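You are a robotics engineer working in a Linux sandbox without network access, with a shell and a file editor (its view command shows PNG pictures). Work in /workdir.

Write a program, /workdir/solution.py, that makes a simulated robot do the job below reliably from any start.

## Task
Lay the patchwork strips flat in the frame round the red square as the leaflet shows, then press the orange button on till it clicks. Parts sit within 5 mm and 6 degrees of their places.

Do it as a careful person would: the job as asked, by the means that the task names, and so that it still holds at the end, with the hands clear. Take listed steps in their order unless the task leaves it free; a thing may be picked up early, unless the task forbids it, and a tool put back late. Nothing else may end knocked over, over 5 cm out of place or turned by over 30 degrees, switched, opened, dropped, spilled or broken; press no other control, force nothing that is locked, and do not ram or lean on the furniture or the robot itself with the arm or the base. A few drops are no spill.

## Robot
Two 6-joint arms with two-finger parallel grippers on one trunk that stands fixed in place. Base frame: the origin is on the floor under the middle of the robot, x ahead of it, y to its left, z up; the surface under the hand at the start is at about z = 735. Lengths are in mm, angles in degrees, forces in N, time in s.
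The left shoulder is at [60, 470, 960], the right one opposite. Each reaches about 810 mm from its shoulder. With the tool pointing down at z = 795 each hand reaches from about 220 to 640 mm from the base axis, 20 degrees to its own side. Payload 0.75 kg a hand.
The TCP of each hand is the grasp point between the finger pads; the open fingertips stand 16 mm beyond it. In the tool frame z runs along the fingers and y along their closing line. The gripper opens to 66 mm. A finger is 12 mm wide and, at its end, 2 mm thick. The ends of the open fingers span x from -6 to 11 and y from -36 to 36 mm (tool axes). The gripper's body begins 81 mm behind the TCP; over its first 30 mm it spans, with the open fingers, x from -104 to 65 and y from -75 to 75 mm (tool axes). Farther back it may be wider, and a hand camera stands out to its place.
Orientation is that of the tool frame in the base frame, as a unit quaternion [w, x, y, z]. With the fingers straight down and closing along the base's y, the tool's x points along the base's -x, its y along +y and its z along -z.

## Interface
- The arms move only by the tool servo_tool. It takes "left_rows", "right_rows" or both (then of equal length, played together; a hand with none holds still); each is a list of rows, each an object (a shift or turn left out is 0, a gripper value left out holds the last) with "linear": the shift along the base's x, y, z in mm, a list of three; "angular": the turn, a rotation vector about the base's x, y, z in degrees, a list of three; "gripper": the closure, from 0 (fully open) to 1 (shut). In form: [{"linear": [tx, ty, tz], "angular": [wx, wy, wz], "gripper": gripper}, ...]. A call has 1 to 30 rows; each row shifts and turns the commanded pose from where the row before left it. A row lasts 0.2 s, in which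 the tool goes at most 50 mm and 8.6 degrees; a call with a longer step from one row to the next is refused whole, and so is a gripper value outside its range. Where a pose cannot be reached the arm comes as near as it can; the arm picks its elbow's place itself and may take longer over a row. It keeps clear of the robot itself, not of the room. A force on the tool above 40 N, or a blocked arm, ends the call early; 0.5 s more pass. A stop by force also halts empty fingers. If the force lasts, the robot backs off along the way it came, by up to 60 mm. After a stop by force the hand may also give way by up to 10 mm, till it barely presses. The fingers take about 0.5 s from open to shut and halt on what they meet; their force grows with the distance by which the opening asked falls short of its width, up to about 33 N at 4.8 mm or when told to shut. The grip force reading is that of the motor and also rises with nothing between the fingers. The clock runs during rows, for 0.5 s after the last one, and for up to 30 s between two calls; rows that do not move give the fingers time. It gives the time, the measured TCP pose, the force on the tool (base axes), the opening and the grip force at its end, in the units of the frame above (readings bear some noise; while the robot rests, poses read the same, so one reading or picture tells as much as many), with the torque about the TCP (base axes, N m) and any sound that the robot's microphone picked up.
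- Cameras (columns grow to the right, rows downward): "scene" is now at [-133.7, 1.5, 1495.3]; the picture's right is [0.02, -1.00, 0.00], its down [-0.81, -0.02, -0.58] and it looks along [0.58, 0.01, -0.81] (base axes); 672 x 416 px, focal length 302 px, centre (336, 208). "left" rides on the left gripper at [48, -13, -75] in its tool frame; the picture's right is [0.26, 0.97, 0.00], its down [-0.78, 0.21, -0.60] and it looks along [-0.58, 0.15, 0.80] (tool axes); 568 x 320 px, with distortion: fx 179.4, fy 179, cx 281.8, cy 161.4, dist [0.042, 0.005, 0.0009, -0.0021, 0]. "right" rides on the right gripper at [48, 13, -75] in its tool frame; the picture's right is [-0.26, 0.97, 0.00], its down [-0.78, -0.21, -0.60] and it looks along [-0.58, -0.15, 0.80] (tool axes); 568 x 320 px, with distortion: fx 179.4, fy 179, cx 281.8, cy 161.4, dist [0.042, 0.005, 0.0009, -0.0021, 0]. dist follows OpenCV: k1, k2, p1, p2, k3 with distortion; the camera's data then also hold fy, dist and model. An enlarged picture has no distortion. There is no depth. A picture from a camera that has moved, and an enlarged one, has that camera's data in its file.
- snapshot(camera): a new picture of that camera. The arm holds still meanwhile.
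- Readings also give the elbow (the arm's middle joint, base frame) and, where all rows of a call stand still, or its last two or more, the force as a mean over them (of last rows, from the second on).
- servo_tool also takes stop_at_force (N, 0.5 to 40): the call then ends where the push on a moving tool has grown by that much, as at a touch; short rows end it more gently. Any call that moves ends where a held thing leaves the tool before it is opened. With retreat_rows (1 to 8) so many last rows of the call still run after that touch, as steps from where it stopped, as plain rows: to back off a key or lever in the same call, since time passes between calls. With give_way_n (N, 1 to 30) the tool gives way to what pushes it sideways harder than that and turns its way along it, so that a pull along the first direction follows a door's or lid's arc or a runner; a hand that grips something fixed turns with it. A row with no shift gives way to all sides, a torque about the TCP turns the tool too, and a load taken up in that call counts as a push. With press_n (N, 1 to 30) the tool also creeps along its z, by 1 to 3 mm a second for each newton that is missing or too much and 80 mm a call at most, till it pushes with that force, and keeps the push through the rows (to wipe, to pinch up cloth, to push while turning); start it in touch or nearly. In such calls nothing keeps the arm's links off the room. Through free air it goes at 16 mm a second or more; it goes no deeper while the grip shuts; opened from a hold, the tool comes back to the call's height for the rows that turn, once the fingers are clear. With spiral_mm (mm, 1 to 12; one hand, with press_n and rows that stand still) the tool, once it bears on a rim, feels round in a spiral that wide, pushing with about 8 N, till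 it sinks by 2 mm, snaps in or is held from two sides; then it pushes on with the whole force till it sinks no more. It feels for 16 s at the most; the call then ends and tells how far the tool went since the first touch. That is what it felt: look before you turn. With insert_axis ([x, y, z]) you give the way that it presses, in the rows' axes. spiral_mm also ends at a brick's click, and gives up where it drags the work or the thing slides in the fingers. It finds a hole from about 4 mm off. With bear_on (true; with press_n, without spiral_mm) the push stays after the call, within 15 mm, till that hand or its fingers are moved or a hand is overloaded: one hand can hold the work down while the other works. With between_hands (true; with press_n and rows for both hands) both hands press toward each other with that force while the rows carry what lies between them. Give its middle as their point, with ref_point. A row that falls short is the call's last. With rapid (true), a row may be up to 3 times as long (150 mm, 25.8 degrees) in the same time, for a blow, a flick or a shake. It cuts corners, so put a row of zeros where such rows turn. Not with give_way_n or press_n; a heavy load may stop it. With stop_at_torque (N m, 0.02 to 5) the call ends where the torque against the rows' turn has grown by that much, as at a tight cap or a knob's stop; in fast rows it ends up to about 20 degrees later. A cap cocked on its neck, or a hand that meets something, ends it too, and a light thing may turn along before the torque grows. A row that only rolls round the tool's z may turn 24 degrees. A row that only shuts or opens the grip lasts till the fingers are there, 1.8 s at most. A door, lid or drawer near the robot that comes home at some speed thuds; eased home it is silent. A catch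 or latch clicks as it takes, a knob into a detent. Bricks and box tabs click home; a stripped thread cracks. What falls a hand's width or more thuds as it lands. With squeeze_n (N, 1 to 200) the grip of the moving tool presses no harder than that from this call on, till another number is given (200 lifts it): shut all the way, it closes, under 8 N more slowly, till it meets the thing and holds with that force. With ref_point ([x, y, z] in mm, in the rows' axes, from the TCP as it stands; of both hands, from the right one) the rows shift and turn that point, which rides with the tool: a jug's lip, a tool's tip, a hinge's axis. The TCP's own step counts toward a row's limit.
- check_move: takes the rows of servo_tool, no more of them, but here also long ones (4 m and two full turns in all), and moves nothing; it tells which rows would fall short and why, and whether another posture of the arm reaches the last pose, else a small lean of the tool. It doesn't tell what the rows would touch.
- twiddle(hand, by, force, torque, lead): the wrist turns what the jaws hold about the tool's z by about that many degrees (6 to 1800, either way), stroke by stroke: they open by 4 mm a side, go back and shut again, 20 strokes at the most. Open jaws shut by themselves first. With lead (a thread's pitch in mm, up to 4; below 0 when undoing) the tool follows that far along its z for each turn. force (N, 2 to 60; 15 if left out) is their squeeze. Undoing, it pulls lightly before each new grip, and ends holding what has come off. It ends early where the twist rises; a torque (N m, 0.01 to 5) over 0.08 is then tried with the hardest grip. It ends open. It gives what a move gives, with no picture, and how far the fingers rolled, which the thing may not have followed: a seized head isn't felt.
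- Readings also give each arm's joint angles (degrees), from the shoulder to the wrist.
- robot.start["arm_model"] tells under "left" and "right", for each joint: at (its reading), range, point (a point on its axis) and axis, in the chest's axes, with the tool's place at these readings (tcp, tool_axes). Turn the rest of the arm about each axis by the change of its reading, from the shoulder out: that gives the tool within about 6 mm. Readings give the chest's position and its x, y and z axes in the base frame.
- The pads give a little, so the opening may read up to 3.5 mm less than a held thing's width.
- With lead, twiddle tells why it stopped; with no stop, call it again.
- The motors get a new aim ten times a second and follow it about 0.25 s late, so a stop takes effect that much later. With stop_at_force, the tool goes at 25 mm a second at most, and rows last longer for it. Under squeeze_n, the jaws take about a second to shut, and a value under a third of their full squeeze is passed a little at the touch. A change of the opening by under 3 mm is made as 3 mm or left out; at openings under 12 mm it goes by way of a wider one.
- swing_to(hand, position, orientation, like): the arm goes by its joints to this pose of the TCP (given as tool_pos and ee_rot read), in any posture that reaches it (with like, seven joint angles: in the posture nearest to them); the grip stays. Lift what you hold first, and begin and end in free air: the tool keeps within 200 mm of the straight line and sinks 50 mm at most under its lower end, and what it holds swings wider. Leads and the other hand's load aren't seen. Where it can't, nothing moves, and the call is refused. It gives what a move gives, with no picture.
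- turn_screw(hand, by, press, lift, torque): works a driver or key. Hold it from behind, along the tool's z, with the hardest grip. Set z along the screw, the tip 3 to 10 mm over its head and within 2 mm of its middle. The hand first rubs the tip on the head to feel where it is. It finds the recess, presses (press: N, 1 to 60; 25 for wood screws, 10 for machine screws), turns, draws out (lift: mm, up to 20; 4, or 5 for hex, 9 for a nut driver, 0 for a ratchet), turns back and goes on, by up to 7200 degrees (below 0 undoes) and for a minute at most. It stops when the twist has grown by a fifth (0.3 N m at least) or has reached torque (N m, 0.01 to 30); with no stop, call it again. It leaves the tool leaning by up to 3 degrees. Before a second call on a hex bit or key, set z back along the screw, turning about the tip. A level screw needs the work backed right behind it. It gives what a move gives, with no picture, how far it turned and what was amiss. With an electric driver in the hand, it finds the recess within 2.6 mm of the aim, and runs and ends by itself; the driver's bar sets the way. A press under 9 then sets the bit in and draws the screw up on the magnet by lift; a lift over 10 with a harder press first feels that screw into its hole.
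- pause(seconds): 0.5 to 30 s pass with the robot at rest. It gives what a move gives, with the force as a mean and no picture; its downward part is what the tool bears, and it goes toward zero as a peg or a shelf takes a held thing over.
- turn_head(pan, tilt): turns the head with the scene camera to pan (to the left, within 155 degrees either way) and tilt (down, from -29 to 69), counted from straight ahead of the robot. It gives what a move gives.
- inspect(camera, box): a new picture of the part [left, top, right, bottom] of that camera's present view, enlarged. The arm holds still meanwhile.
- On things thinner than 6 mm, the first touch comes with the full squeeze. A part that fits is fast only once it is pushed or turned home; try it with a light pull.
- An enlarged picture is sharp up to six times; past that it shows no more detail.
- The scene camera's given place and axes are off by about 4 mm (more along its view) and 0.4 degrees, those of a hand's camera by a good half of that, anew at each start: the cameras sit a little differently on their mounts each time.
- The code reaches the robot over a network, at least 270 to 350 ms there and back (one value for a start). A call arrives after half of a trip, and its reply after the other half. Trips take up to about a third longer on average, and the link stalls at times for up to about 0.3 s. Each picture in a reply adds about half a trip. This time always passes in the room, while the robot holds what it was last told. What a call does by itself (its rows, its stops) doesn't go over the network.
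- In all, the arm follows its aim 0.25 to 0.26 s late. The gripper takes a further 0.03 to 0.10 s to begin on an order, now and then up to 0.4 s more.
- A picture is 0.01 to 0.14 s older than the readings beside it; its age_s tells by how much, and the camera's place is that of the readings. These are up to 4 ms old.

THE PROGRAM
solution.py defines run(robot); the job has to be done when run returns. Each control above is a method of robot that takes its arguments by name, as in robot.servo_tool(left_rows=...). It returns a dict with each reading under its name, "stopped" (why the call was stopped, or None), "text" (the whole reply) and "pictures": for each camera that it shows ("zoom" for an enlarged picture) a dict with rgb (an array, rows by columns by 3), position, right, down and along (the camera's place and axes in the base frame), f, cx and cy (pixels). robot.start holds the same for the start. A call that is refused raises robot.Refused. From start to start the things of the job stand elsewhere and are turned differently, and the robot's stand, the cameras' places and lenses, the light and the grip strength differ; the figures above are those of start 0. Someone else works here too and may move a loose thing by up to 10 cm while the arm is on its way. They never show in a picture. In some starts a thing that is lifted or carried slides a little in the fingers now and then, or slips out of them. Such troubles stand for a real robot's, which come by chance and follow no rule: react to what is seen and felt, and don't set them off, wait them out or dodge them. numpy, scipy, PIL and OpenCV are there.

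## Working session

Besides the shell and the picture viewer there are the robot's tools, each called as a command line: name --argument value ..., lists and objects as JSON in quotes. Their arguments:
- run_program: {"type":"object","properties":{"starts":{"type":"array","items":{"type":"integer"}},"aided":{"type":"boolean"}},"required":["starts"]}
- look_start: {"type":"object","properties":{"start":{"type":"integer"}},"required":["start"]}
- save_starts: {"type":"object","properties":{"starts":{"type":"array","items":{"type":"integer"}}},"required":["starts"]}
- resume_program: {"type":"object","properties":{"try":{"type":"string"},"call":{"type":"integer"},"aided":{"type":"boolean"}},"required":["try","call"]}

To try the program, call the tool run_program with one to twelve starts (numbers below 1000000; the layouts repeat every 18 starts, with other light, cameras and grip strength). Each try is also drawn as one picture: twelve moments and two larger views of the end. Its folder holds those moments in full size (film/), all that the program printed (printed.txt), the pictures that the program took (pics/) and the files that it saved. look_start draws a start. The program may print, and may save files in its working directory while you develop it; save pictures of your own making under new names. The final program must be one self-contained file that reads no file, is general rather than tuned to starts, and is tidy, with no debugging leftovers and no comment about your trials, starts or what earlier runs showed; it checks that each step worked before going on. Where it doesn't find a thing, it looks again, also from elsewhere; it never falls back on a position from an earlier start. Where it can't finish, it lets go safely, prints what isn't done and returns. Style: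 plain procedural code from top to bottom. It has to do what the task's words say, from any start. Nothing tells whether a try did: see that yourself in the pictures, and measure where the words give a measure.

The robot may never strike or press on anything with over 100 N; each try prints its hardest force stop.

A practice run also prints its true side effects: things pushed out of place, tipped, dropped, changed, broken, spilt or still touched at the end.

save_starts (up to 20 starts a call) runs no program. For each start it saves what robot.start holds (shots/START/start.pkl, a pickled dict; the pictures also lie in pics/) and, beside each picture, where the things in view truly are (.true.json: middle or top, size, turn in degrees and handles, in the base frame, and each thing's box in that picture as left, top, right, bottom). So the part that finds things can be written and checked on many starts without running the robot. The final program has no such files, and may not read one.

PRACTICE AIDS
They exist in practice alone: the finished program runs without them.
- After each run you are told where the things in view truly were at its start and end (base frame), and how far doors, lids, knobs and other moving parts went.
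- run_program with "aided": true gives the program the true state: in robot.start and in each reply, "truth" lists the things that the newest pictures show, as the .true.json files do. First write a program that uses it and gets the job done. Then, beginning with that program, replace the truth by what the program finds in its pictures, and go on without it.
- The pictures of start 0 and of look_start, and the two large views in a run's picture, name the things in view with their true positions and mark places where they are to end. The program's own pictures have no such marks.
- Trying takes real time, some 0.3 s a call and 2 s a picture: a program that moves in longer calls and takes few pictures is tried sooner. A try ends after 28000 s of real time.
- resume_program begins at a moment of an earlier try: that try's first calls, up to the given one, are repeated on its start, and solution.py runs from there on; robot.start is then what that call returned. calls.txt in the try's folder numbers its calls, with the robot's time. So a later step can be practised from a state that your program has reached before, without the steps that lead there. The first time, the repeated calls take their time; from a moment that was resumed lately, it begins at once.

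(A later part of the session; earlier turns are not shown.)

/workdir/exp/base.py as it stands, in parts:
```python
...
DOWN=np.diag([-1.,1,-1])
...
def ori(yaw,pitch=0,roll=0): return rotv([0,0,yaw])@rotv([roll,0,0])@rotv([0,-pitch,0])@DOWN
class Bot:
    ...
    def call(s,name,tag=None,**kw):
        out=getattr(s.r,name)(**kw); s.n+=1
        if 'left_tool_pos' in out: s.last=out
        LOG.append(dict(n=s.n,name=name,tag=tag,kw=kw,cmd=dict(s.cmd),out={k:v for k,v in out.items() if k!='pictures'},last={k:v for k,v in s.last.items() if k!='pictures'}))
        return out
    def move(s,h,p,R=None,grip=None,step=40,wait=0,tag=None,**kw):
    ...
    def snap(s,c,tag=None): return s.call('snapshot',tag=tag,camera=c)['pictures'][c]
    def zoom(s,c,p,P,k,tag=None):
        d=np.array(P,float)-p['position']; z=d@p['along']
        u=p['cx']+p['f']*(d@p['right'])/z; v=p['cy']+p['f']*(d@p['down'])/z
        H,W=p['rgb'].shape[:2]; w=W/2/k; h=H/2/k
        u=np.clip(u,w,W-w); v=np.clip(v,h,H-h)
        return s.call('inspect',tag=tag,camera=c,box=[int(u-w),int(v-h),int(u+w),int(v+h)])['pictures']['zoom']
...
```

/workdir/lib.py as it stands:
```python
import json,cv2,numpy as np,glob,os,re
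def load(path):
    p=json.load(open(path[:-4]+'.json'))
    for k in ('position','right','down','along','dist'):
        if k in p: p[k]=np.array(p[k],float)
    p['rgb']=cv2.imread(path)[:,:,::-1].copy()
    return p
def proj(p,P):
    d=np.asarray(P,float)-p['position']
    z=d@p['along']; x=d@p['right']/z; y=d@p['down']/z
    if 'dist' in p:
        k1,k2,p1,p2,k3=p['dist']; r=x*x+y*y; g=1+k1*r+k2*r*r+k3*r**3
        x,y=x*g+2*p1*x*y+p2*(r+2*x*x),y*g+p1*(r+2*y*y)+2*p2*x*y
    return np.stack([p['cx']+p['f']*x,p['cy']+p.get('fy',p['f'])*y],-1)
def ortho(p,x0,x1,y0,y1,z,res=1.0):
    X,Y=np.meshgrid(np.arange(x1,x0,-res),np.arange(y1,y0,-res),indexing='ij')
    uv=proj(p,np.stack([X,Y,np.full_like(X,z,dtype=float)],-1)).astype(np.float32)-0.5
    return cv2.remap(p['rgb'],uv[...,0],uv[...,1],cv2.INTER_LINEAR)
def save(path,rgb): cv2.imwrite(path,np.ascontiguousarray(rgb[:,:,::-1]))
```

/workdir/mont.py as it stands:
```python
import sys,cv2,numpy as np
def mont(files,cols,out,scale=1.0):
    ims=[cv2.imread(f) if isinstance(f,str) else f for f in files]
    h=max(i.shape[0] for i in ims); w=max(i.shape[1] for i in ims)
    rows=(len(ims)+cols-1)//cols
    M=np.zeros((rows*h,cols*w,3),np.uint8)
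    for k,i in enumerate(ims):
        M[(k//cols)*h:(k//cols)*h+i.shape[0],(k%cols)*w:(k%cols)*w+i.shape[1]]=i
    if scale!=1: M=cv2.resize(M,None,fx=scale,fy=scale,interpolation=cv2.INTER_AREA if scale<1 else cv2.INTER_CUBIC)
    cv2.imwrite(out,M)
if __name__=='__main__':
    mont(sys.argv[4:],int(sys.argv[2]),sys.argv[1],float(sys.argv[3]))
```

View /workdir/pics/m.png

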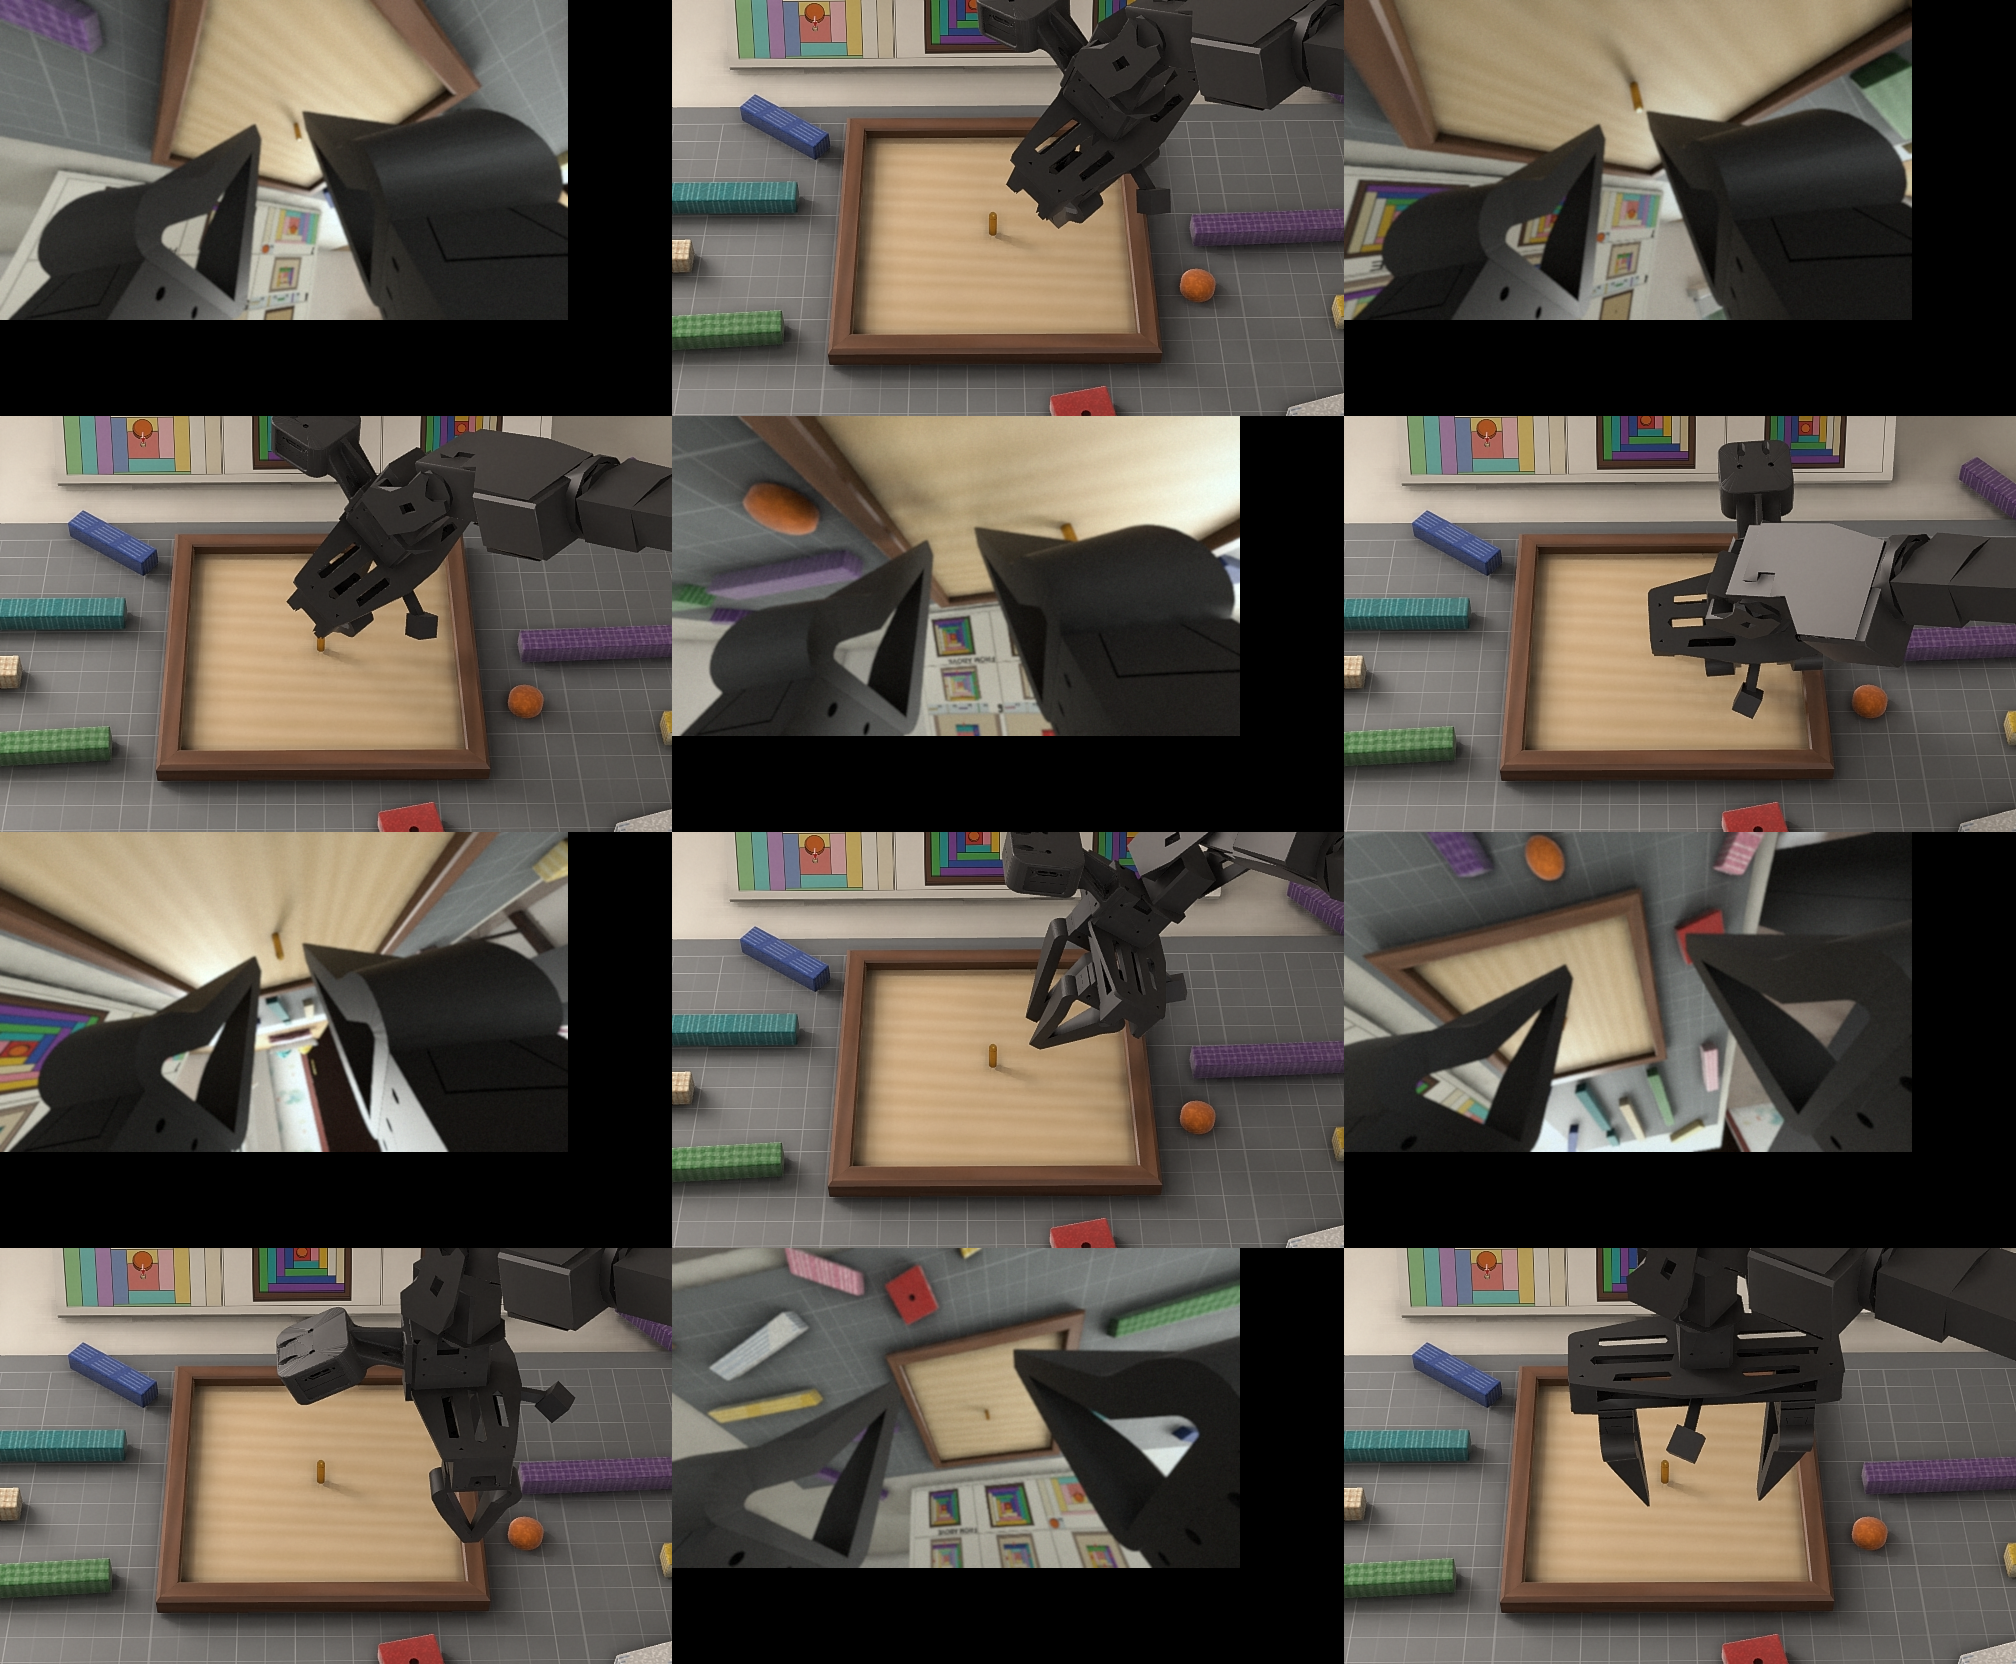

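```bash
cd /workdir; cat > kin.py <<'E'
import numpy as np
from scipy.spatial.transform import Rotation as Rot
def rotv(v): return Rot.from_rotvec(np.radians(v)).as_matrix()
def vrot(R): return np.degrees(Rot.from_matrix(R).as_rotvec())
def pose(r,h):
    q=r[h+'_ee_rot']; return np.array(r[h+'_tool_pos'],float),Rot.from_quat([q[1],q[2],q[3],q[0]]).as_matrix()
SIDE={'left':1,'right':-1}
def rx(a): return rotv([a,0,0])
def ry(a): return rotv([0,a,0])
def rz(a): return rotv([0,0,a])
def fk(h,q):
    s=SIDE[h]
    p=np.array([60,470*s,960.]); R=rz(-s*q[0])@ry(q[1])
    p=p+R@[60,0,300]; R=R@ry(q[2]); p=p+R@[0,0,300]
    R=R@rz(-s*q[3])@ry(q[4])@rz(-s*q[5])
    return p+R@[0,0,199.8],R
def ik(h,p,R):
    s=SIDE[h]
    w=p-R[:,2]*199.8-[60,470*s,960]
    a=np.degrees(np.arctan2(w[1],w[0])); r=np.hypot(w[0],w[1]); d=np.linalg.norm(w); U=np.hypot(60,300); o=np.degrees(np.arctan2(60,300))
    e=np.degrees(np.arccos(np.clip((d*d-U*U-9e4)/(600*U),-1,1)))
    q1=np.degrees(np.arctan2(r,w[2])-np.arccos(np.clip((d*d+U*U-9e4)/(2*d*U),-1,1)))-o
    M=(rz(a)@ry(q1+e+o)).T@R
    z=Rot.from_matrix(M).as_euler('ZYZ',degrees=True)
    return np.array([-s*a,q1,e+o,-s*z[0],z[1],-s*z[2]])
def joints(r,h): return np.delete(np.array(r[h+'_joint angles']),2)
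E
python3 -c "
import pickle
from kin import *
np.set_printoptions(precision=2,suppress=True,linewidth=200)
L=pickle.load(open('runs/005_start2/log.pkl','rb'))
for h in SIDE:
    o=L[0]['out']; print(fk(h,joints(o,h))[0],pose(o,h)[0],ik(h,*pose(o,h)),joints(o,h))
for i,e in enumerate(L):
    if e['name'] in('servo_tool','pause') and (e['tag']!='hyst' or i%2):
        o=e['out']; p,R=pose(o,'right'); c=e['cmd']['right']
        print(e['n'],c[0],p-c[0],ik('right',p,R)-ik('right',*c),o['right_contact_force'],o['right_opening'])
"; python3 -c "import matplotlib; print('mpl')"; python3 -c "import numba"; which gcc
```

```text
[ 375.05  184.33 1011.55] [ 375.   185.  1011.7] [42.15 13.47 81.56 -0.03 85.62 42.16] [42.2 13.6 81.4  0.  85.7 42.2]
[ 335.69 -110.71  978.05] [ 335.7 -111.4  978.2] [52.44 19.81 78.61  0.01 82.31 52.32] [52.5 19.9 78.5  0.  82.3 52.3]
1 [ 335.7 -111.4  978.2] [ 0.1 -0.1  0.1] [-0.02 -0.01 -0.01 -0.    0.02 -0.02] [-2.4, -2.3, -2.2] 65.9
10 [ 420. -120.  850.] [-2.8  2.5  9.4] [ 0.1  -1.07 -0.24  1.35  1.14 -0.87] [1.3, 2.1, 3.7] 65.9
11 [ 420. -120.  850.] [-2.6  2.5  8.4] [ 0.08 -0.95 -0.23  1.36  1.01 -0.9 ] [1.0, 1.5, 3.7] 65.9
12 [ 420. -120.  850.] [-2.7  2.3  8.1] [ 0.07 -0.95 -0.15  1.37  0.94 -0.92] [0.9, 0.6, 4.3] 65.9
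13 [ 420. -120.  850.] [-2.6  2.   7.5] [ 0.04 -0.9  -0.1   1.38  0.86 -0.92] [-0.1, -0.4, 1.7] 65.9
14 [ 420. -120.  850.] [-3.1  1.   5.8] [ 0.02 -0.84  0.13  1.29  0.7  -0.88] [-0.7, -0.8, 2.7] 65.9
15 [ 421.5 -120.   850. ] [-3.9 -0.1  5.3] [-0.03 -0.96  0.42  1.39  0.64 -1.  ] [-4.2, -2.4, 2.9] 65.9
17 [ 424.5 -120.   850. ] [-5.1 -1.3  3.9] [-0.06 -1.04  0.86  1.47  0.4  -1.09] [-7.7, -6.9, 1.1] 65.9
19 [ 427.5 -120.   850. ] [-4.8 -1.1  3.2] [-0.07 -0.91  0.8   1.47  0.33 -1.09] [-7.5, -5.9, 1.2] 65.9
21 [ 427.5 -120.   850. ] [-2.7 -1.2  2.7] [-0.24 -0.57  0.29  1.44  0.65 -1.23] [-3.8, -3.8, 0.7] 65.9
23 [ 424.5 -120.   850. ] [-0.4 -1.4  2. ] [-0.52 -0.27 -0.06  1.81  0.69 -1.88] [4.9, 3.8, 2.1] 65.9
25 [ 421.5 -120.   850. ] [-1.  -1.6 -0.7] [-0.49  0.06 -0.13  1.82  0.78 -1.82] [5.6, 4.3, 1.2] 65.9
27 [ 418.5 -120.   850. ] [-1.  -1.9 -3.6] [-0.53  0.47 -0.26  1.85  0.85 -1.78] [5.4, 5.1, -0.9] 65.9
29 [ 415.5 -120.   850. ] [-0.4 -2.5 -5.5] [-0.61  0.73 -0.32  1.8   0.8  -1.79] [6.8, 6.2, -1.6] 65.9
31 [ 412.5 -120.   850. ] [-1.5 -2.9 -8.7] [-0.59  1.1  -0.32  1.94  0.91 -1.98] [8.3, 7.7, -1.8] 65.9
33 [ 412.5 -120.   850. ] [-3.7 -3.5 -9.9] [-0.41  0.98  0.13  1.75  0.72 -1.68] [4.9, 3.3, -2.0] 65.9
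35 [ 415.5 -120.   850. ] [-6.3 -3.3 -9.2] [-0.13  0.59  0.66  1.52  0.47 -1.23] [-2.1, -2.3, -4.1] 65.9
37 [ 418.5 -120.   850. ] [-5.3 -3.1 -6.1] [-0.19  0.24  0.64  1.51  0.47 -1.33] [-4.0, -4.3, -3.0] 65.9
39 [ 420.  -118.5  850. ] [-4.5 -3.7 -4.1] [-0.31 -0.09  0.84  1.54  0.24 -1.47] [-5.0, -5.3, -2.0] 65.9
41 [ 420.  -115.5  850. ] [-3.5 -4.5 -1.5] [-0.53 -0.46  0.97  1.84  0.19 -1.78] [-5.3, -6.4, -0.6] 65.9
43 [ 420.  -112.5  850. ] [-2.1 -3.6  1.9] [-0.56 -0.71  0.72  1.83  0.3  -1.84] [-7.1, -6.6, 0.0] 65.9
45 [ 420.  -112.5  850. ] [-1.8 -2.   2.7] [-0.42 -0.62  0.42  1.68  0.41 -1.58] [-3.0, -2.5, 0.8] 65.9
47 [ 420.  -115.5  850. ] [-1.9  0.4  2.2] [-0.22 -0.27 -0.11  1.66  0.7  -1.47] [2.3, 3.0, 2.0] 65.9
49 [ 420.  -118.5  850. ] [-1.6  0.2 -0.4] [-0.23  0.07 -0.14  1.57  0.55 -1.44] [3.8, 5.0, 1.1] 65.9
51 [ 420.  -121.5  850. ] [-2.8 -0.4 -3.1] [-0.16  0.35 -0.16  1.43  0.8  -1.22] [5.0, 5.7, -0.5] 65.9
53 [ 420.  -124.5  850. ] [-3.  -0.5 -5.3] [-0.19  0.64 -0.2   1.58  0.77 -1.36] [5.3, 5.4, -0.1] 65.9
55 [ 420.  -127.5  850. ] [-3.2 -0.2 -7.5] [-0.17  0.98 -0.33  1.69  0.8  -1.39] [6.6, 6.8, -1.3] 65.9
57 [ 420.  -127.5  850. ] [-3.9 -2.4 -8.9] [-0.31  0.92  0.04  1.72  0.75 -1.56] [5.7, 5.3, -2.2] 65.9
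59 [ 420.  -124.5  850. ] [-4.1 -4.9 -8.5] [-0.51  0.54  0.63  1.76  0.43 -1.68] [-3.0, -4.4, -2.3] 65.9
61 [ 420.  -121.5  850. ] [-3.6 -4.8 -5.8] [-0.56  0.21  0.65  1.87  0.48 -1.95] [-3.1, -3.5, -2.7] 65.9
63 [ 420.  -120.   851.5] [-3.6 -3.9 -5. ] [-0.5   0.15  0.59  1.91  0.43 -1.8 ] [-2.3, -3.0, -2.5] 65.9
65 [ 420.  -120.   854.5] [-4.3 -4.1 -7.8] [-0.42  0.51  0.51  1.71  0.57 -1.63] [-2.6, -2.4, -2.9] 65.9
67 [ 420.  -120.   857.5] [ -4.9  -4.7 -10.6] [-0.44  0.7   0.79  1.79  0.21 -1.71] [-2.0, -2.6, -4.2] 65.9
69 [ 420.  -120.   857.5] [-4.6 -4.5 -9.8] [-0.45  0.67  0.65  1.78  0.37 -1.71] [-0.1, -1.2, -2.5] 65.9
71 [ 420.  -120.   854.5] [-3.9 -3.5 -5.9] [-0.42  0.36  0.37  1.81  0.72 -1.7 ] [1.4, 2.1, -1.0] 65.9
73 [ 420.  -120.   851.5] [-3.  -2.8 -2.7] [-0.37  0.03  0.32  1.54  0.66 -1.51] [-0.5, -1.0, 0.6] 65.9
75 [ 420.  -120.   848.5] [-2.2 -1.9  1. ] [-0.37 -0.27  0.05  1.58  0.97 -1.53] [-1.2, -0.2, 0.8] 65.9
77 [ 420.  -120.   845.5] [-0.7 -0.6  4.2] [-0.38 -0.54 -0.04  1.61  0.7  -1.51] [-0.9, -0.6, 2.6] 65.9
79 [ 420.  -120.   842.5] [0.  0.1 6.7] [-0.37 -0.8  -0.06  1.61  0.6  -1.55] [1.8, 1.5, 3.6] 65.9
81 [ 420.  -120.   842.5] [-0.5 -0.2  6. ] [-0.37 -0.77  0.02  1.68  0.6  -1.61] [-0.8, 0.9, 2.3] 65.9
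83 [ 420.  -120.   845.5] [-1.5 -0.8  2.4] [-0.34 -0.42  0.14  1.67  0.5  -1.52] [-0.8, -0.8, -0.8] 65.9
85 [ 420.  -120.   848.5] [-2.6 -2.  -1. ] [-0.32 -0.16  0.36  1.53  0.43 -1.51] [-1.4, -1.5, -1.3] 65.9
87 [470. -50. 830.] [-2.3 -4.1  1.1] [-0.45 -0.8   1.21  1.36 -0.08 -1.25] [-8.5, -10.2, 0.7] 25.9
90 [510. -10. 800.] [-4.2 -5.8  0.2] [-0.47 -1.16  1.99  2.08 -0.07 -2.09] [-10.3, -9.7, 3.1] 25.9
93 [480. -60. 800.] [ -4.2  -6.6 -21.2] [-0.13  1.55  1.21 -0.49 -1.14  0.47] [6.0, 7.5, -4.9] 25.9
96 [510. -40. 800.] [-3.4 -1.2 -1.3] [-0.3   0.48 -0.62  0.73  1.96 -0.08] [0.7, -1.0, 1.4] 25.9
99 [420. -90. 860.] [ -2.5  -1.2 -16.3] [-0.48  2.66 -1.58  1.6   1.65 -0.97] [11.0, 10.1, -3.4] 65.9
102 [380. -20. 900.] [-1.6 -2.1  0.3] [ 0.09 -1.05  1.88 -0.22 -1.12 -0.  ] [-8.6, -12.3, -0.9] 65.9
105 [440. -80. 960.] [ -1.7  -1.1 -12. ] [-0.32  0.86  0.75  0.99 -0.16  0.16] [-6.6, -5.7, -4.6] 65.9Traceback (most recent call last):
  File "<string>", line 1, in <module>
    import matplotlib; print('mpl')
    ^^^^^^^^^^^^^^^^^
ModuleNotFoundError: No module named 'matplotlib'
Traceback (most recent call last):
  File "<string>", line 1, in <module>
    import numba
ModuleNotFoundError: No module named 'numba'
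which: no gcc in (/usr/local/sbin:/usr/local/bin:/usr/sbin:/usr/bin:/sbin:/bin)
```

```bash
cd /workdir; cat > exp/e2.py <<'E'
def jrows(b,h,qs):
    rows=[]
    for q in qs:
        p,R=fk(h,q); p0,R0=b.cmd[h]
        rows.append(dict(linear=(p-p0).tolist(),angular=vrot(R@R0.T).tolist())); b.cmd[h]=(p,R)
    return rows
def main(b):
    rng=np.random.default_rng(1)
    b.call('turn_head',pan=0,tilt=50)
    sc=b.snap('scene')
    for p,yaw,pitch in [([420,200,880],45,20),([330,330,860],90,0),([560,170,880],60,40)]:
        for h,s in SIDE.items(): b.move(h,[p[0],s*p[1],p[2]],ori(-s*yaw,pitch),wait=8)
        q0={h:ik(h,*b.cmd[h]) for h in SIDE}
        for i in range(30):
            n=rng.integers(1,9); m=rng.integers(0,3); kw={}; Q={}
            for h in SIDE:
                a=q0[h]+rng.uniform(-1.8,1.8,6)*[.7,1,1,1.2,1.2,1]; c=q0[h]+rng.uniform(-.7,.7,6)
                Q[h]=[a]*n+[c]*m
                kw[h+'_rows']=jrows(b,h,Q[h])
            b.call('servo_tool',tag=('id',Q),rapid=True,**kw)
    b.move('left',[230,480,1080],DOWN)
    b.move('right',[230,-480,1080],DOWN)
    T={t['name']:t for t in b.last['truth']}
    F=np.array(T['patchwork frame']['centre'])
    for d in ([-70,-70,0],[70,70,0]): b.zoom('scene',sc,F+d,8)
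    for yaw,pitch,p in [(90,0,[-90,-130,60]),(45,0,[-90,-90,60]),(90,35,[-116,-150,40]),(90,20,[-60,-90,50])]:
        b.move('right',F+p+[0,0,30],ori(yaw,pitch),wait=3)
        b.move('right',F+p,ori(yaw,pitch),wait=6)
        b.call('inspect',camera='right',box=[142,0,426,160]); b.zoom('scene',sc,F+p,6,'view')
    b.move('right',F+[-75,-20,50],ori(90,20),grip=1,wait=5)
    b.move('right',F+[-75,-20,8],step=10,wait=5); b.zoom('scene',sc,F+[-80,-20,0],6)
    for i in range(6):
        o=b.move('right',F+[-85-i*8,-20,8],step=5,wait=3)
        print(o['right_tool_pos'],o['right_contact_force'],o['truth'][0]['centre'])
        if o['stopped']: break
    b.zoom('scene',sc,F+[-80,-20,0],6)
    b.move('right',F+[-75,-20,80])
E
cat exp/base.py kin.py exp/e2.py > solution.py
```

```text
(no output)
```

run_program --starts '[2,9]' --aided true

```text
start 2: the program ran to its end; ended at 254 s after 129 calls; force stops 0; side effects: none; picture: runs/006_start2/film.png
truly, at the start (base frame, mm): patchwork frame middle [510.0, -10.0, 755.0], turned -90.0 degrees; red centre square middle [343.0, -70.0, 749.0], turned -78.0 degrees; yellow patchwork strip middle [303.0, -6.0, 749.0], turned -168.0 degrees; pink patchwork strip middle [308.0, -146.0, 749.0], turned -118.0 degrees; teal patchwork strip middle [548.0, 364.0, 749.0], turned -92.0 degrees; blue patchwork strip middle [623.0, 157.0, 749.0], turned 54.0 degrees; cream patchwork strip middle [337.0, -414.0, 749.0], turned -82.0 degrees; yellow patchwork strip middle [377.0, 413.0, 749.0], turned -137.0 degrees; green patchwork strip middle [518.0, -364.0, 749.0], turned -93.0 degrees; purple patchwork strip middle [513.0, -220.0, 749.0], turned -88.0 degrees; pink patchwork strip middle [325.0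, 165.0, 749.0], turned -86.0 degrees; white patchwork strip middle [358.0, -275.0, 749.0], turned -74.0 degrees; blue patchwork strip middle [638.0, 341.0, 749.0], turned -113.0 degrees; teal patchwork strip middle [546.0, 220.0, 749.0], turned -90.0 degrees; yellow patchwork strip middle [434.0, -334.0, 749.0], turned -89.0 degrees; cream patchwork strip middle [487.0, 304.0, 749.0], turned -89.0 degrees
truly, at the end (base frame, mm): patchwork frame middle [493.0, -15.0, 755.0], turned -92.0 degrees; red centre square middle [343.0, -70.0, 749.0], turned -78.0 degrees; yellow patchwork strip middle [303.0, -6.0, 749.0], turned -168.0 degrees; pink patchwork strip middle [308.0, -146.0, 749.0], turned -118.0 degrees; teal patchwork strip middle [548.0, 364.0, 749.0], turned -92.0 degrees; blue patchwork strip middle [623.0, 157.0, 749.0], turned 54.0 degrees; cream patchwork strip middle [337.0, -414.0, 749.0], turned -82.0 degrees; yellow patchwork strip middle [377.0, 413.0, 749.0], turned -137.0 degrees; green patchwork strip middle [518.0, -364.0, 749.0], turned -93.0 degrees; purple patchwork strip middle [513.0, -220.0, 749.0], turned -88.0 degrees; pink patchwork strip middle [325.0, 165.0, 749.0], turned -86.0 degrees; white patchwork strip middle [358.0, -275.0, 749.0], turned -74.0 degrees; blue patchwork strip middle [638.0, 341.0, 749.0], turned -114.0 degrees; teal patchwork strip middle [546.0, 220.0, 749.0], turned -90.0 degrees; yellow patchwork strip middle [434.0, -334.0, 749.0], turned -89.0 degrees; cream patchwork strip middle [486.0, 304.0, 749.0], turned -89.0 degrees
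[430.5, -35.0, 765.0] [12.4, 8.5, 4.7] [510.0, -10.0, 755.0]
[423.3, -35.6, 764.7] [11.4, 7.1, 4.2] [510.0, -10.0, 755.0]
[415.1, -35.7, 765.1] [11.2, 7.6, 4.5] [510.0, -10.0, 755.0]
[410.4, -36.1, 765.3] [16.1, 9.8, 1.5] [509.0, -10.0, 755.0]
[403.4, -37.6, 765.2] [16.2, 10.2, 2.4] [503.0, -12.0, 755.0]
[395.8, -37.5, 765.6] [15.5, 9.1, 2.6] [496.0, -14.0, 755.0]

start 9: the program ran to its end; ended at 258 s after 129 calls; force stops 0; side effects: none; picture: runs/006_start9/film.png
truly, at the start (base frame, mm): patchwork frame middle [560.0, -10.0, 755.0], turned -90.0 degrees; red centre square middle [368.0, -11.0, 749.0], turned 5.0 degrees; yellow patchwork strip middle [353.0, 66.0, 749.0], turned -127.0 degrees; pink patchwork strip middle [527.0, -185.0, 749.0], turned 109.0 degrees; teal patchwork strip middle [655.0, 446.0, 743.0], turned 176.0 degrees; blue patchwork strip middle [658.0, 180.0, 749.0], turned -88.0 degrees; cream patchwork strip middle [423.0, -420.0, 749.0], turned 80.0 degrees; yellow patchwork strip middle [376.0, 337.0, 749.0], turned 91.0 degrees; green patchwork strip middle [592.0, -459.0, 748.0], turned 21.0 degrees; purple patchwork strip middle [624.0, -388.0, 749.0], turned -166.0 degrees; pink patchwork strip middle [353.0, 164.0, 749.0], turned 87.0 degrees; white patchwork strip middle [397.0, -278.0, 749.0], turned -60.0 degrees; blue patchwork strip middle [712.0, 349.0, 748.0], turned -179.0 degrees; teal patchwork strip middle [687.0, 263.0, 749.0], turned -170.0 degrees; yellow patchwork strip middle [484.0, -334.0, 749.0], turned -89.0 degrees; cream patchwork strip middle [537.0, 304.0, 749.0], turned -89.0 degrees
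truly, at the end (base frame, mm): patchwork frame middle [543.0, -14.0, 755.0], turned -91.0 degrees; red centre square middle [368.0, -11.0, 749.0], turned 5.0 degrees; yellow patchwork strip middle [353.0, 66.0, 749.0], turned -127.0 degrees; pink patchwork strip middle [527.0, -185.0, 749.0], turned 109.0 degrees; teal patchwork strip middle [655.0, 446.0, 743.0], turned 176.0 degrees; blue patchwork strip middle [658.0, 180.0, 749.0], turned -88.0 degrees; cream patchwork strip middle [423.0, -420.0, 749.0], turned 80.0 degrees; yellow patchwork strip middle [376.0, 337.0, 749.0], turned 91.0 degrees; purple patchwork strip middle [624.0, -388.0, 749.0], turned -166.0 degrees; pink patchwork strip middle [353.0, 164.0, 749.0], turned 87.0 degrees; white patchwork strip middle [397.0, -278.0, 749.0], turned -60.0 degrees; blue patchwork strip middle [712.0, 349.0, 748.0], turned -179.0 degrees; teal patchwork strip middle [687.0, 263.0, 749.0], turned -171.0 degrees; yellow patchwork strip middle [484.0, -334.0, 749.0], turned -89.0 degrees; cream patchwork strip middle [536.0, 304.0, 749.0], turned -89.0 degrees; purple patchwork strip middle [629.0, -295.0, 749.0], turned 150.0 degrees
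[482.2, -34.3, 768.1] [15.1, 9.6, 6.3] [560.0, -10.0, 755.0]
[476.2, -35.7, 768.0] [15.6, 9.0, 7.0] [560.0, -10.0, 755.0]
[468.4, -36.2, 768.3] [11.3, 5.4, 6.2] [560.0, -10.0, 755.0]
[463.5, -36.6, 768.4] [17.5, 10.4, 5.2] [560.0, -10.0, 755.0]
[457.8, -37.6, 768.4] [19.0, 10.0, 4.6] [554.0, -11.0, 755.0]
[450.0, -38.4, 768.5] [19.4, 8.0, 4.9] [547.0, -13.0, 755.0]
```

```bash
cd /workdir; D=$(ls -d runs/*start2 | tail -1);  python3 mont.py pics/m.png 3 1 $(ls $D/pics/*.png | tail -12)
```

```text
(no output)
```

View /workdir/pics/m.png

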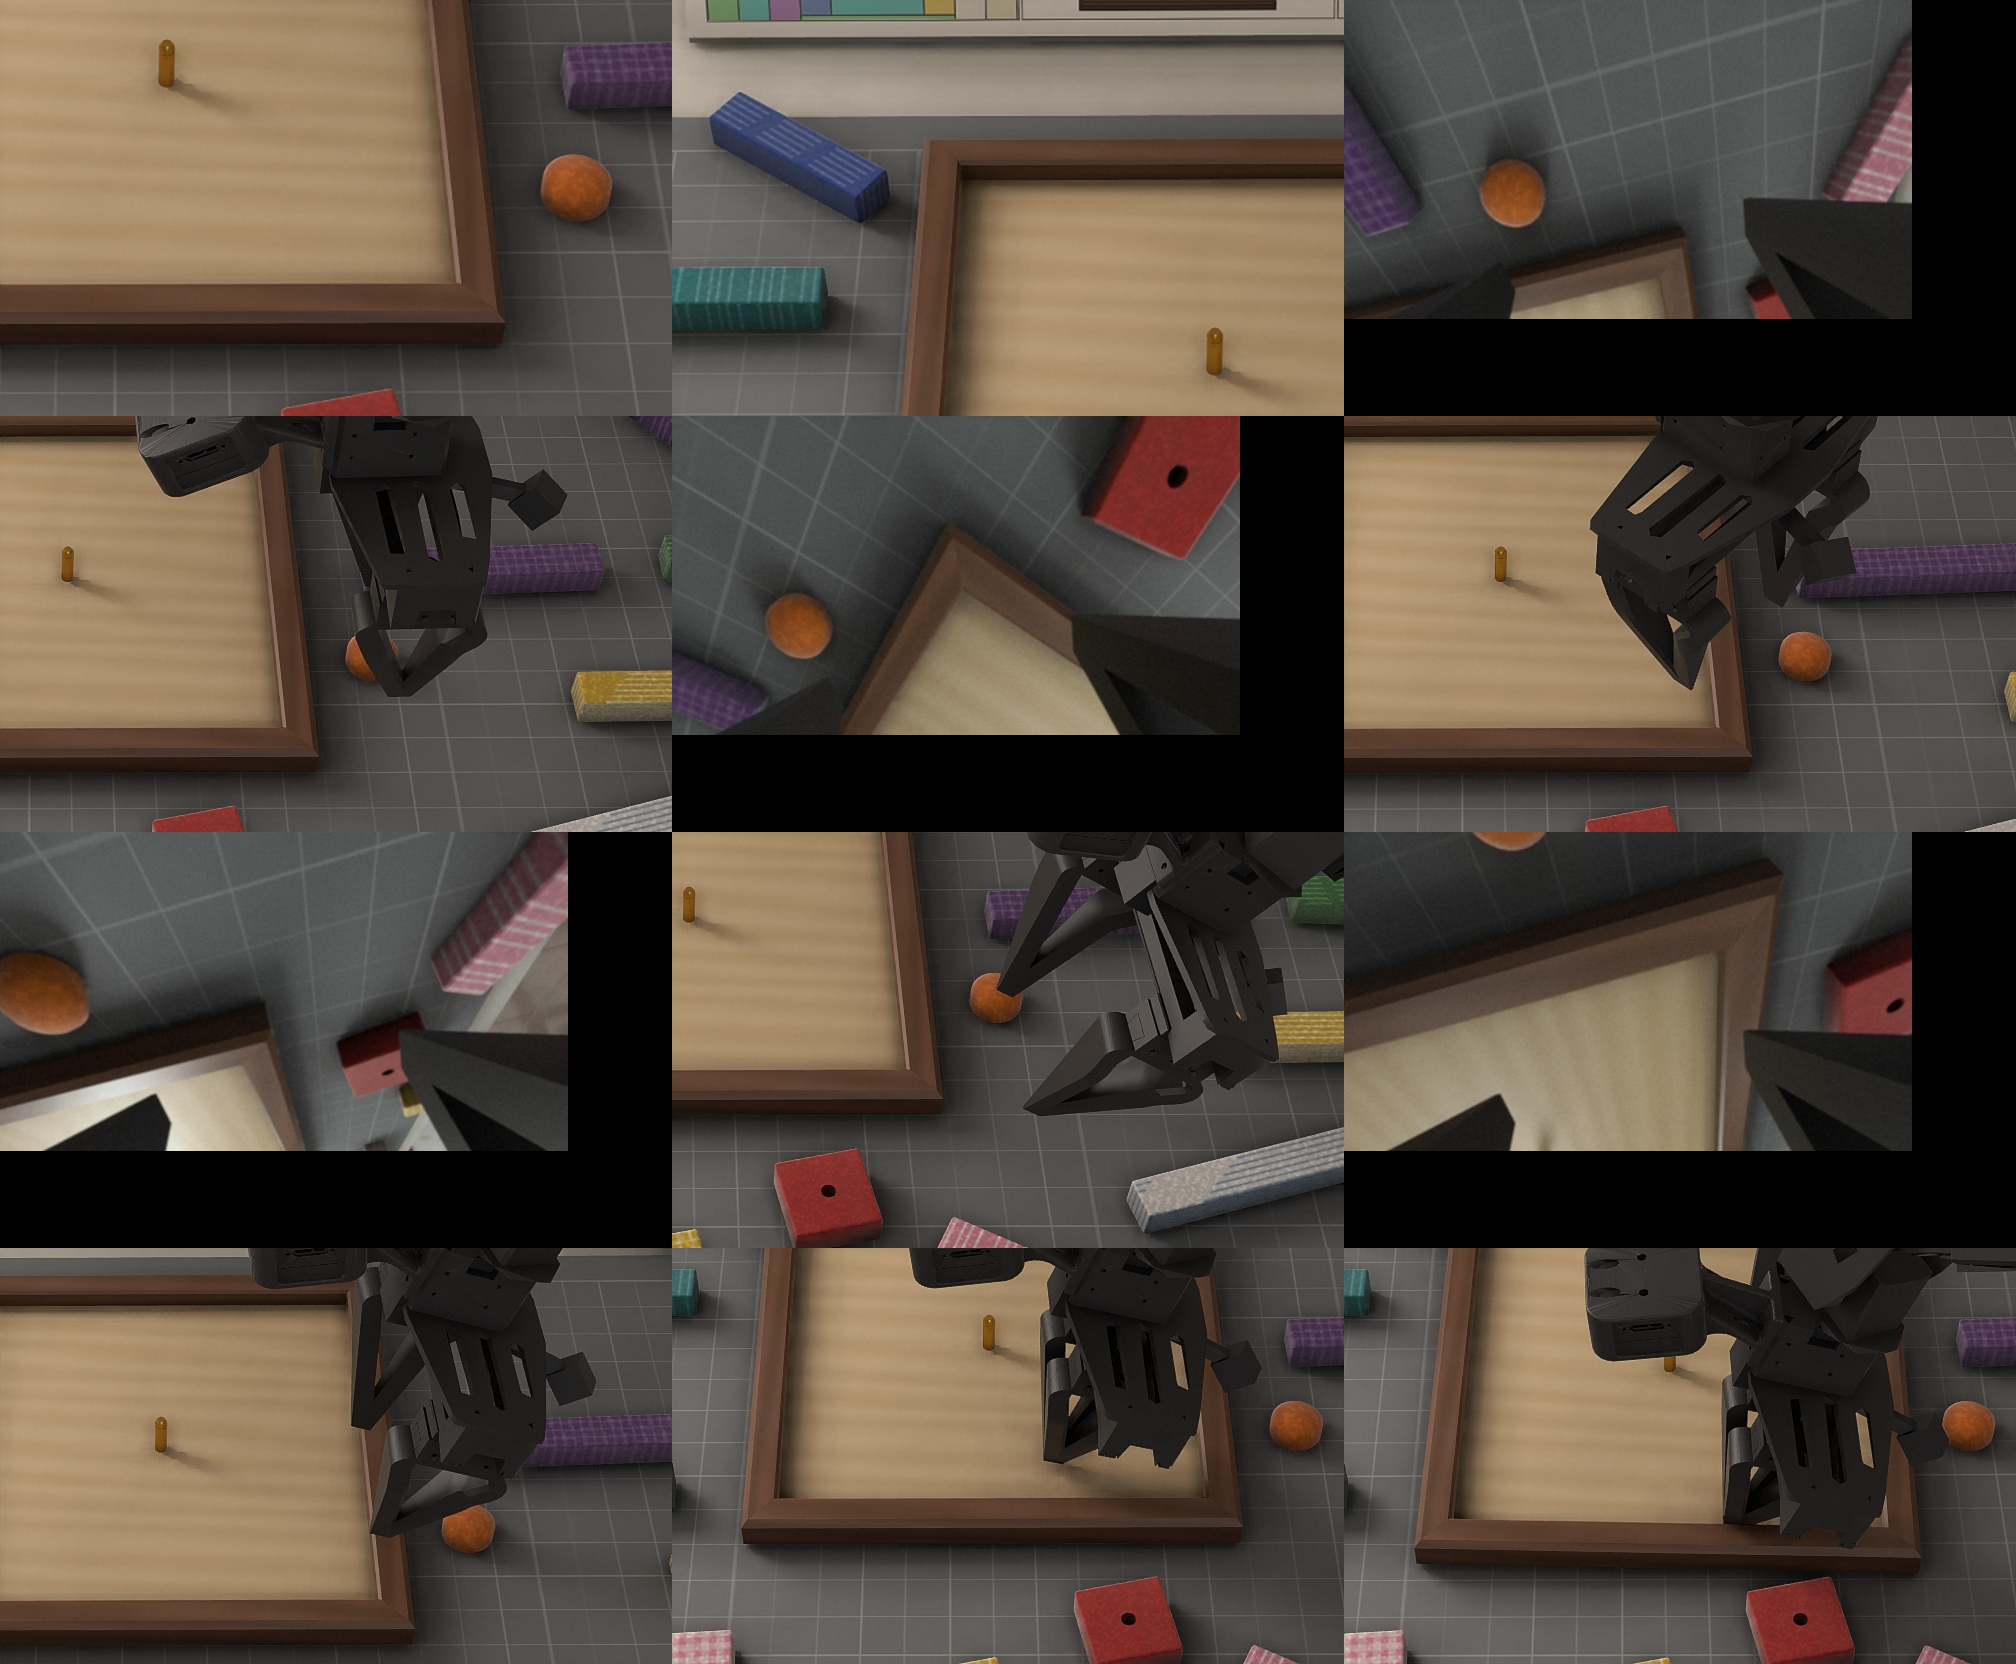

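```bash
cd /workdir; cat > ident.py <<'E'
import pickle,sys
from kin import *
from scipy.optimize import least_squares
np.set_printoptions(precision=3,suppress=True,linewidth=200)
def sim(par,q0,C,dt,g):
    d,T,Tc,lag=par[:4]; sag=par[4:][g]
    q=q0.copy(); t=np.arange(C.shape[1])*dt
    k=int(lag/dt); fr=lag/dt-k
    idx=np.arange(C.shape[1])
    Cs=C[:,np.clip(idx-k,0,None)]*(1-fr)+C[:,np.clip(idx-k-1,0,None)]*fr
    for i in idx:
        e=Cs[:,i]+sag-q
        v=e/Tc+np.sign(e)*np.maximum(abs(e)-d,0)/T
        q=q+v*dt*ACT[:,i]
    return q
for run in ['runs/006_start2','runs/006_start9']:
    L=pickle.load(open(run+'/log.pkl','rb'))
    for h in SIDE:
        dt=0.02; t=np.arange(0,4,dt); C=[];A=[];Q0=[];Q1=[];G=[];dur=[]
        for a,e in zip(L,L[1:]):
            if isinstance(e['tag'],tuple):
                qs=[ik(h,*a['cmd'][h])]+e['tag'][1][h]; n=len(qs)-1
                D=e['out']['clock']-a['out']['clock']; dur.append(D-n*.2)
                ts=0.38+np.arange(n+1)*.2
                C.append([np.interp(t,ts,[q[j] for q in qs]) for j in range(6)]); A.append(t<ts[-1]+.5)
                Q0.append(joints(a['out'],h)); Q1.append(joints(e['out'],h)); G.append(len(G)//30)
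        C=np.array(C);ACT=np.array(A);Q0=np.array(Q0);Q1=np.array(Q1);G=np.array(G)
        print(run,h,np.percentile(dur,[5,50,95]),Q0[::30])
        for j in range(6):
            r=least_squares(lambda p:sim(p,Q0[:,j],C[:,j],dt,G)-Q1[:,j],[.5,.3,15,.1,0,0,0],bounds=([0,.03,.5,0,-3,-3,-3],[3,3,500,.6,3,3,3]),diff_step=1e-3,loss='soft_l1',f_scale=.1)
            print('  ',j,r.x,'rms %.3f'%r.fun.std())
E
python3 ident.py
python3 -c "
from lib import *
from mont import mont
fs=sorted(glob.glob('runs/006_start2/pics/*zoom.png'))
a=cv2.imread(fs[0]); b=cv2.imread(fs[1])
g=lambda x:cv2.resize((255*(x/255.)**.6).astype(np.uint8),None,fx=6,fy=6,interpolation=cv2.INTER_CUBIC)
mont([g(a[250:360,410:520]),g(b[120:230,230:340]),g(a[135:245,520:630]),g(a[10:120,110:220])],2,'pics/m.png')
print(load(fs[0]).items().__repr__()[:400],load(fs[1]).items().__repr__()[:400])
"
```

```text
runs/006_start2 left [0.8  0.85 1.  ] [[ 35.1  13.8 109.3   6.6  37.3 -14.7]
 [ 27.4   4.2 126.6   1.3  51.1 -63.4]
 [ 23.2  32.8  86.2  43.   35.9 -67. ]]
   0 [ 0.122  0.03  40.306  0.49  -0.462 -0.48  -0.273] rms 0.094
   1 [ 1.254  0.03  28.012  0.     0.256 -0.003  1.172] rms 0.130
   2 [ 0.629  0.091  2.801  0.084  0.071 -0.912 -0.536] rms 0.185
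   3 [ 0.171  0.105 38.91   0.002  1.678  1.279  0.438] rms 0.197
   4 [0.227 0.095 4.053 0.    0.747 2.359 1.652] rms 0.184
   5 [ 0.15   0.224  1.866  0.24  -1.794 -1.384 -0.231] rms 0.267
runs/006_start2 right [0.8  0.85 1.  ] [[ 35.3  14.9 108.9   7.2  37.8 -14.9]
 [ 26.7   4.1 126.5   1.5  51.7 -64.1]
 [ 22.6  32.5  86.5  43.   36.8 -67.5]]
   0 [ 0.167  0.08   6.242  0.042 -0.581 -0.678 -0.504] rms 0.098
   1 [ 1.288  0.124 19.794  0.     0.078 -0.191  0.94 ] rms 0.119
   2 [ 0.427  0.293  7.37   0.01   0.073 -0.886 -0.368] rms 0.152
   3 [0.271 0.031 1.475 0.048 2.165 1.482 0.639] rms 0.177
   4 [0.195 0.243 4.416 0.    1.025 2.793 2.032] rms 0.181
   5 [ 0.186  0.197 37.059  0.    -2.243 -1.66  -0.532] rms 0.254
runs/006_start9 left [0.8 0.9 1. ] [[ 35.1  14.2 109.6   6.9  37.2 -14.8]
 [ 26.7   4.2 126.3   1.5  51.6 -63.8]
 [ 22.9  32.5  86.2  42.9  36.6 -66.9]]
   0 [ 0.178  0.193  3.889  0.    -0.533 -0.723 -0.433] rms 0.081
   1 [ 1.22   0.255 19.649  0.009  0.077 -0.14   1.085] rms 0.103
   2 [ 0.307  0.164  6.616  0.247  0.106 -1.014 -0.651] rms 0.138
   3 [  0.113   0.063 253.867   0.39    1.905   1.354   0.469] rms 0.226
   4 [  0.242   0.108 350.618   0.365   0.931   2.687   2.033] rms 0.162
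   5 [ 0.115  0.303  3.956  0.002 -1.99  -1.545 -0.278] rms 0.248
runs/006_start9 right [0.8 0.9 1. ] [[ 35.1  13.9 108.9   7.1  37.6 -14.8]
 [ 26.6   4.5 126.2   1.9  51.5 -64.4]
 [ 22.8  32.6  86.7  43.3  36.4 -67.5]]
   0 [ 0.198  0.052  2.416  0.004 -0.546 -0.755 -0.512] rms 0.094
   1 [ 1.124  0.112 20.134  0.024  0.358  0.113  1.005] rms 0.117
   2 [ 0.46   0.168  5.127  0.     0.071 -0.905 -0.33 ] rms 0.118
   3 [0.423 0.153 0.661 0.04  2.02  1.431 0.701] rms 0.179
   4 [0.161 0.205 7.44  0.16  0.785 2.472 1.835] rms 0.167
   5 [  0.131   0.171 198.062   0.     -2.142  -1.671  -0.703] rms 0.237
dict_items([('position', array([-1.2930e+02,  1.0000e-01,  1.5011e+03])), ('right', array([ 0.0015, -1.    ,  0.    ])), ('down', array([-0.7663, -0.0012, -0.6425])), ('along', array([ 0.6425,  0.001 , -0.7663])), ('f', 2617.3), ('cx', 112.0), ('cy', 88.0), ('age_s', 0.045), ('rgb', array([[[188, 160, 124],
        [185, 157, 121],
        [185, 156, 121],
        ...,
        [ 78,  75,  73],
    dict_items([('position', array([-1.2930e+02,  1.0000e-01,  1.5011e+03])), ('right', array([ 0.0015, -1.    ,  0.    ])), ('down', array([-0.7663, -0.0012, -0.6425])), ('along', array([ 0.6425,  0.001 , -0.7663])), ('f', 2617.3), ('cx', 488.0), ('cy', 376.0), ('age_s', 0.043), ('rgb', array([[[167, 157, 143],
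        [166, 156, 144],
        [165, 155, 143],
        ...,
        [159, 150, 136],
  
```

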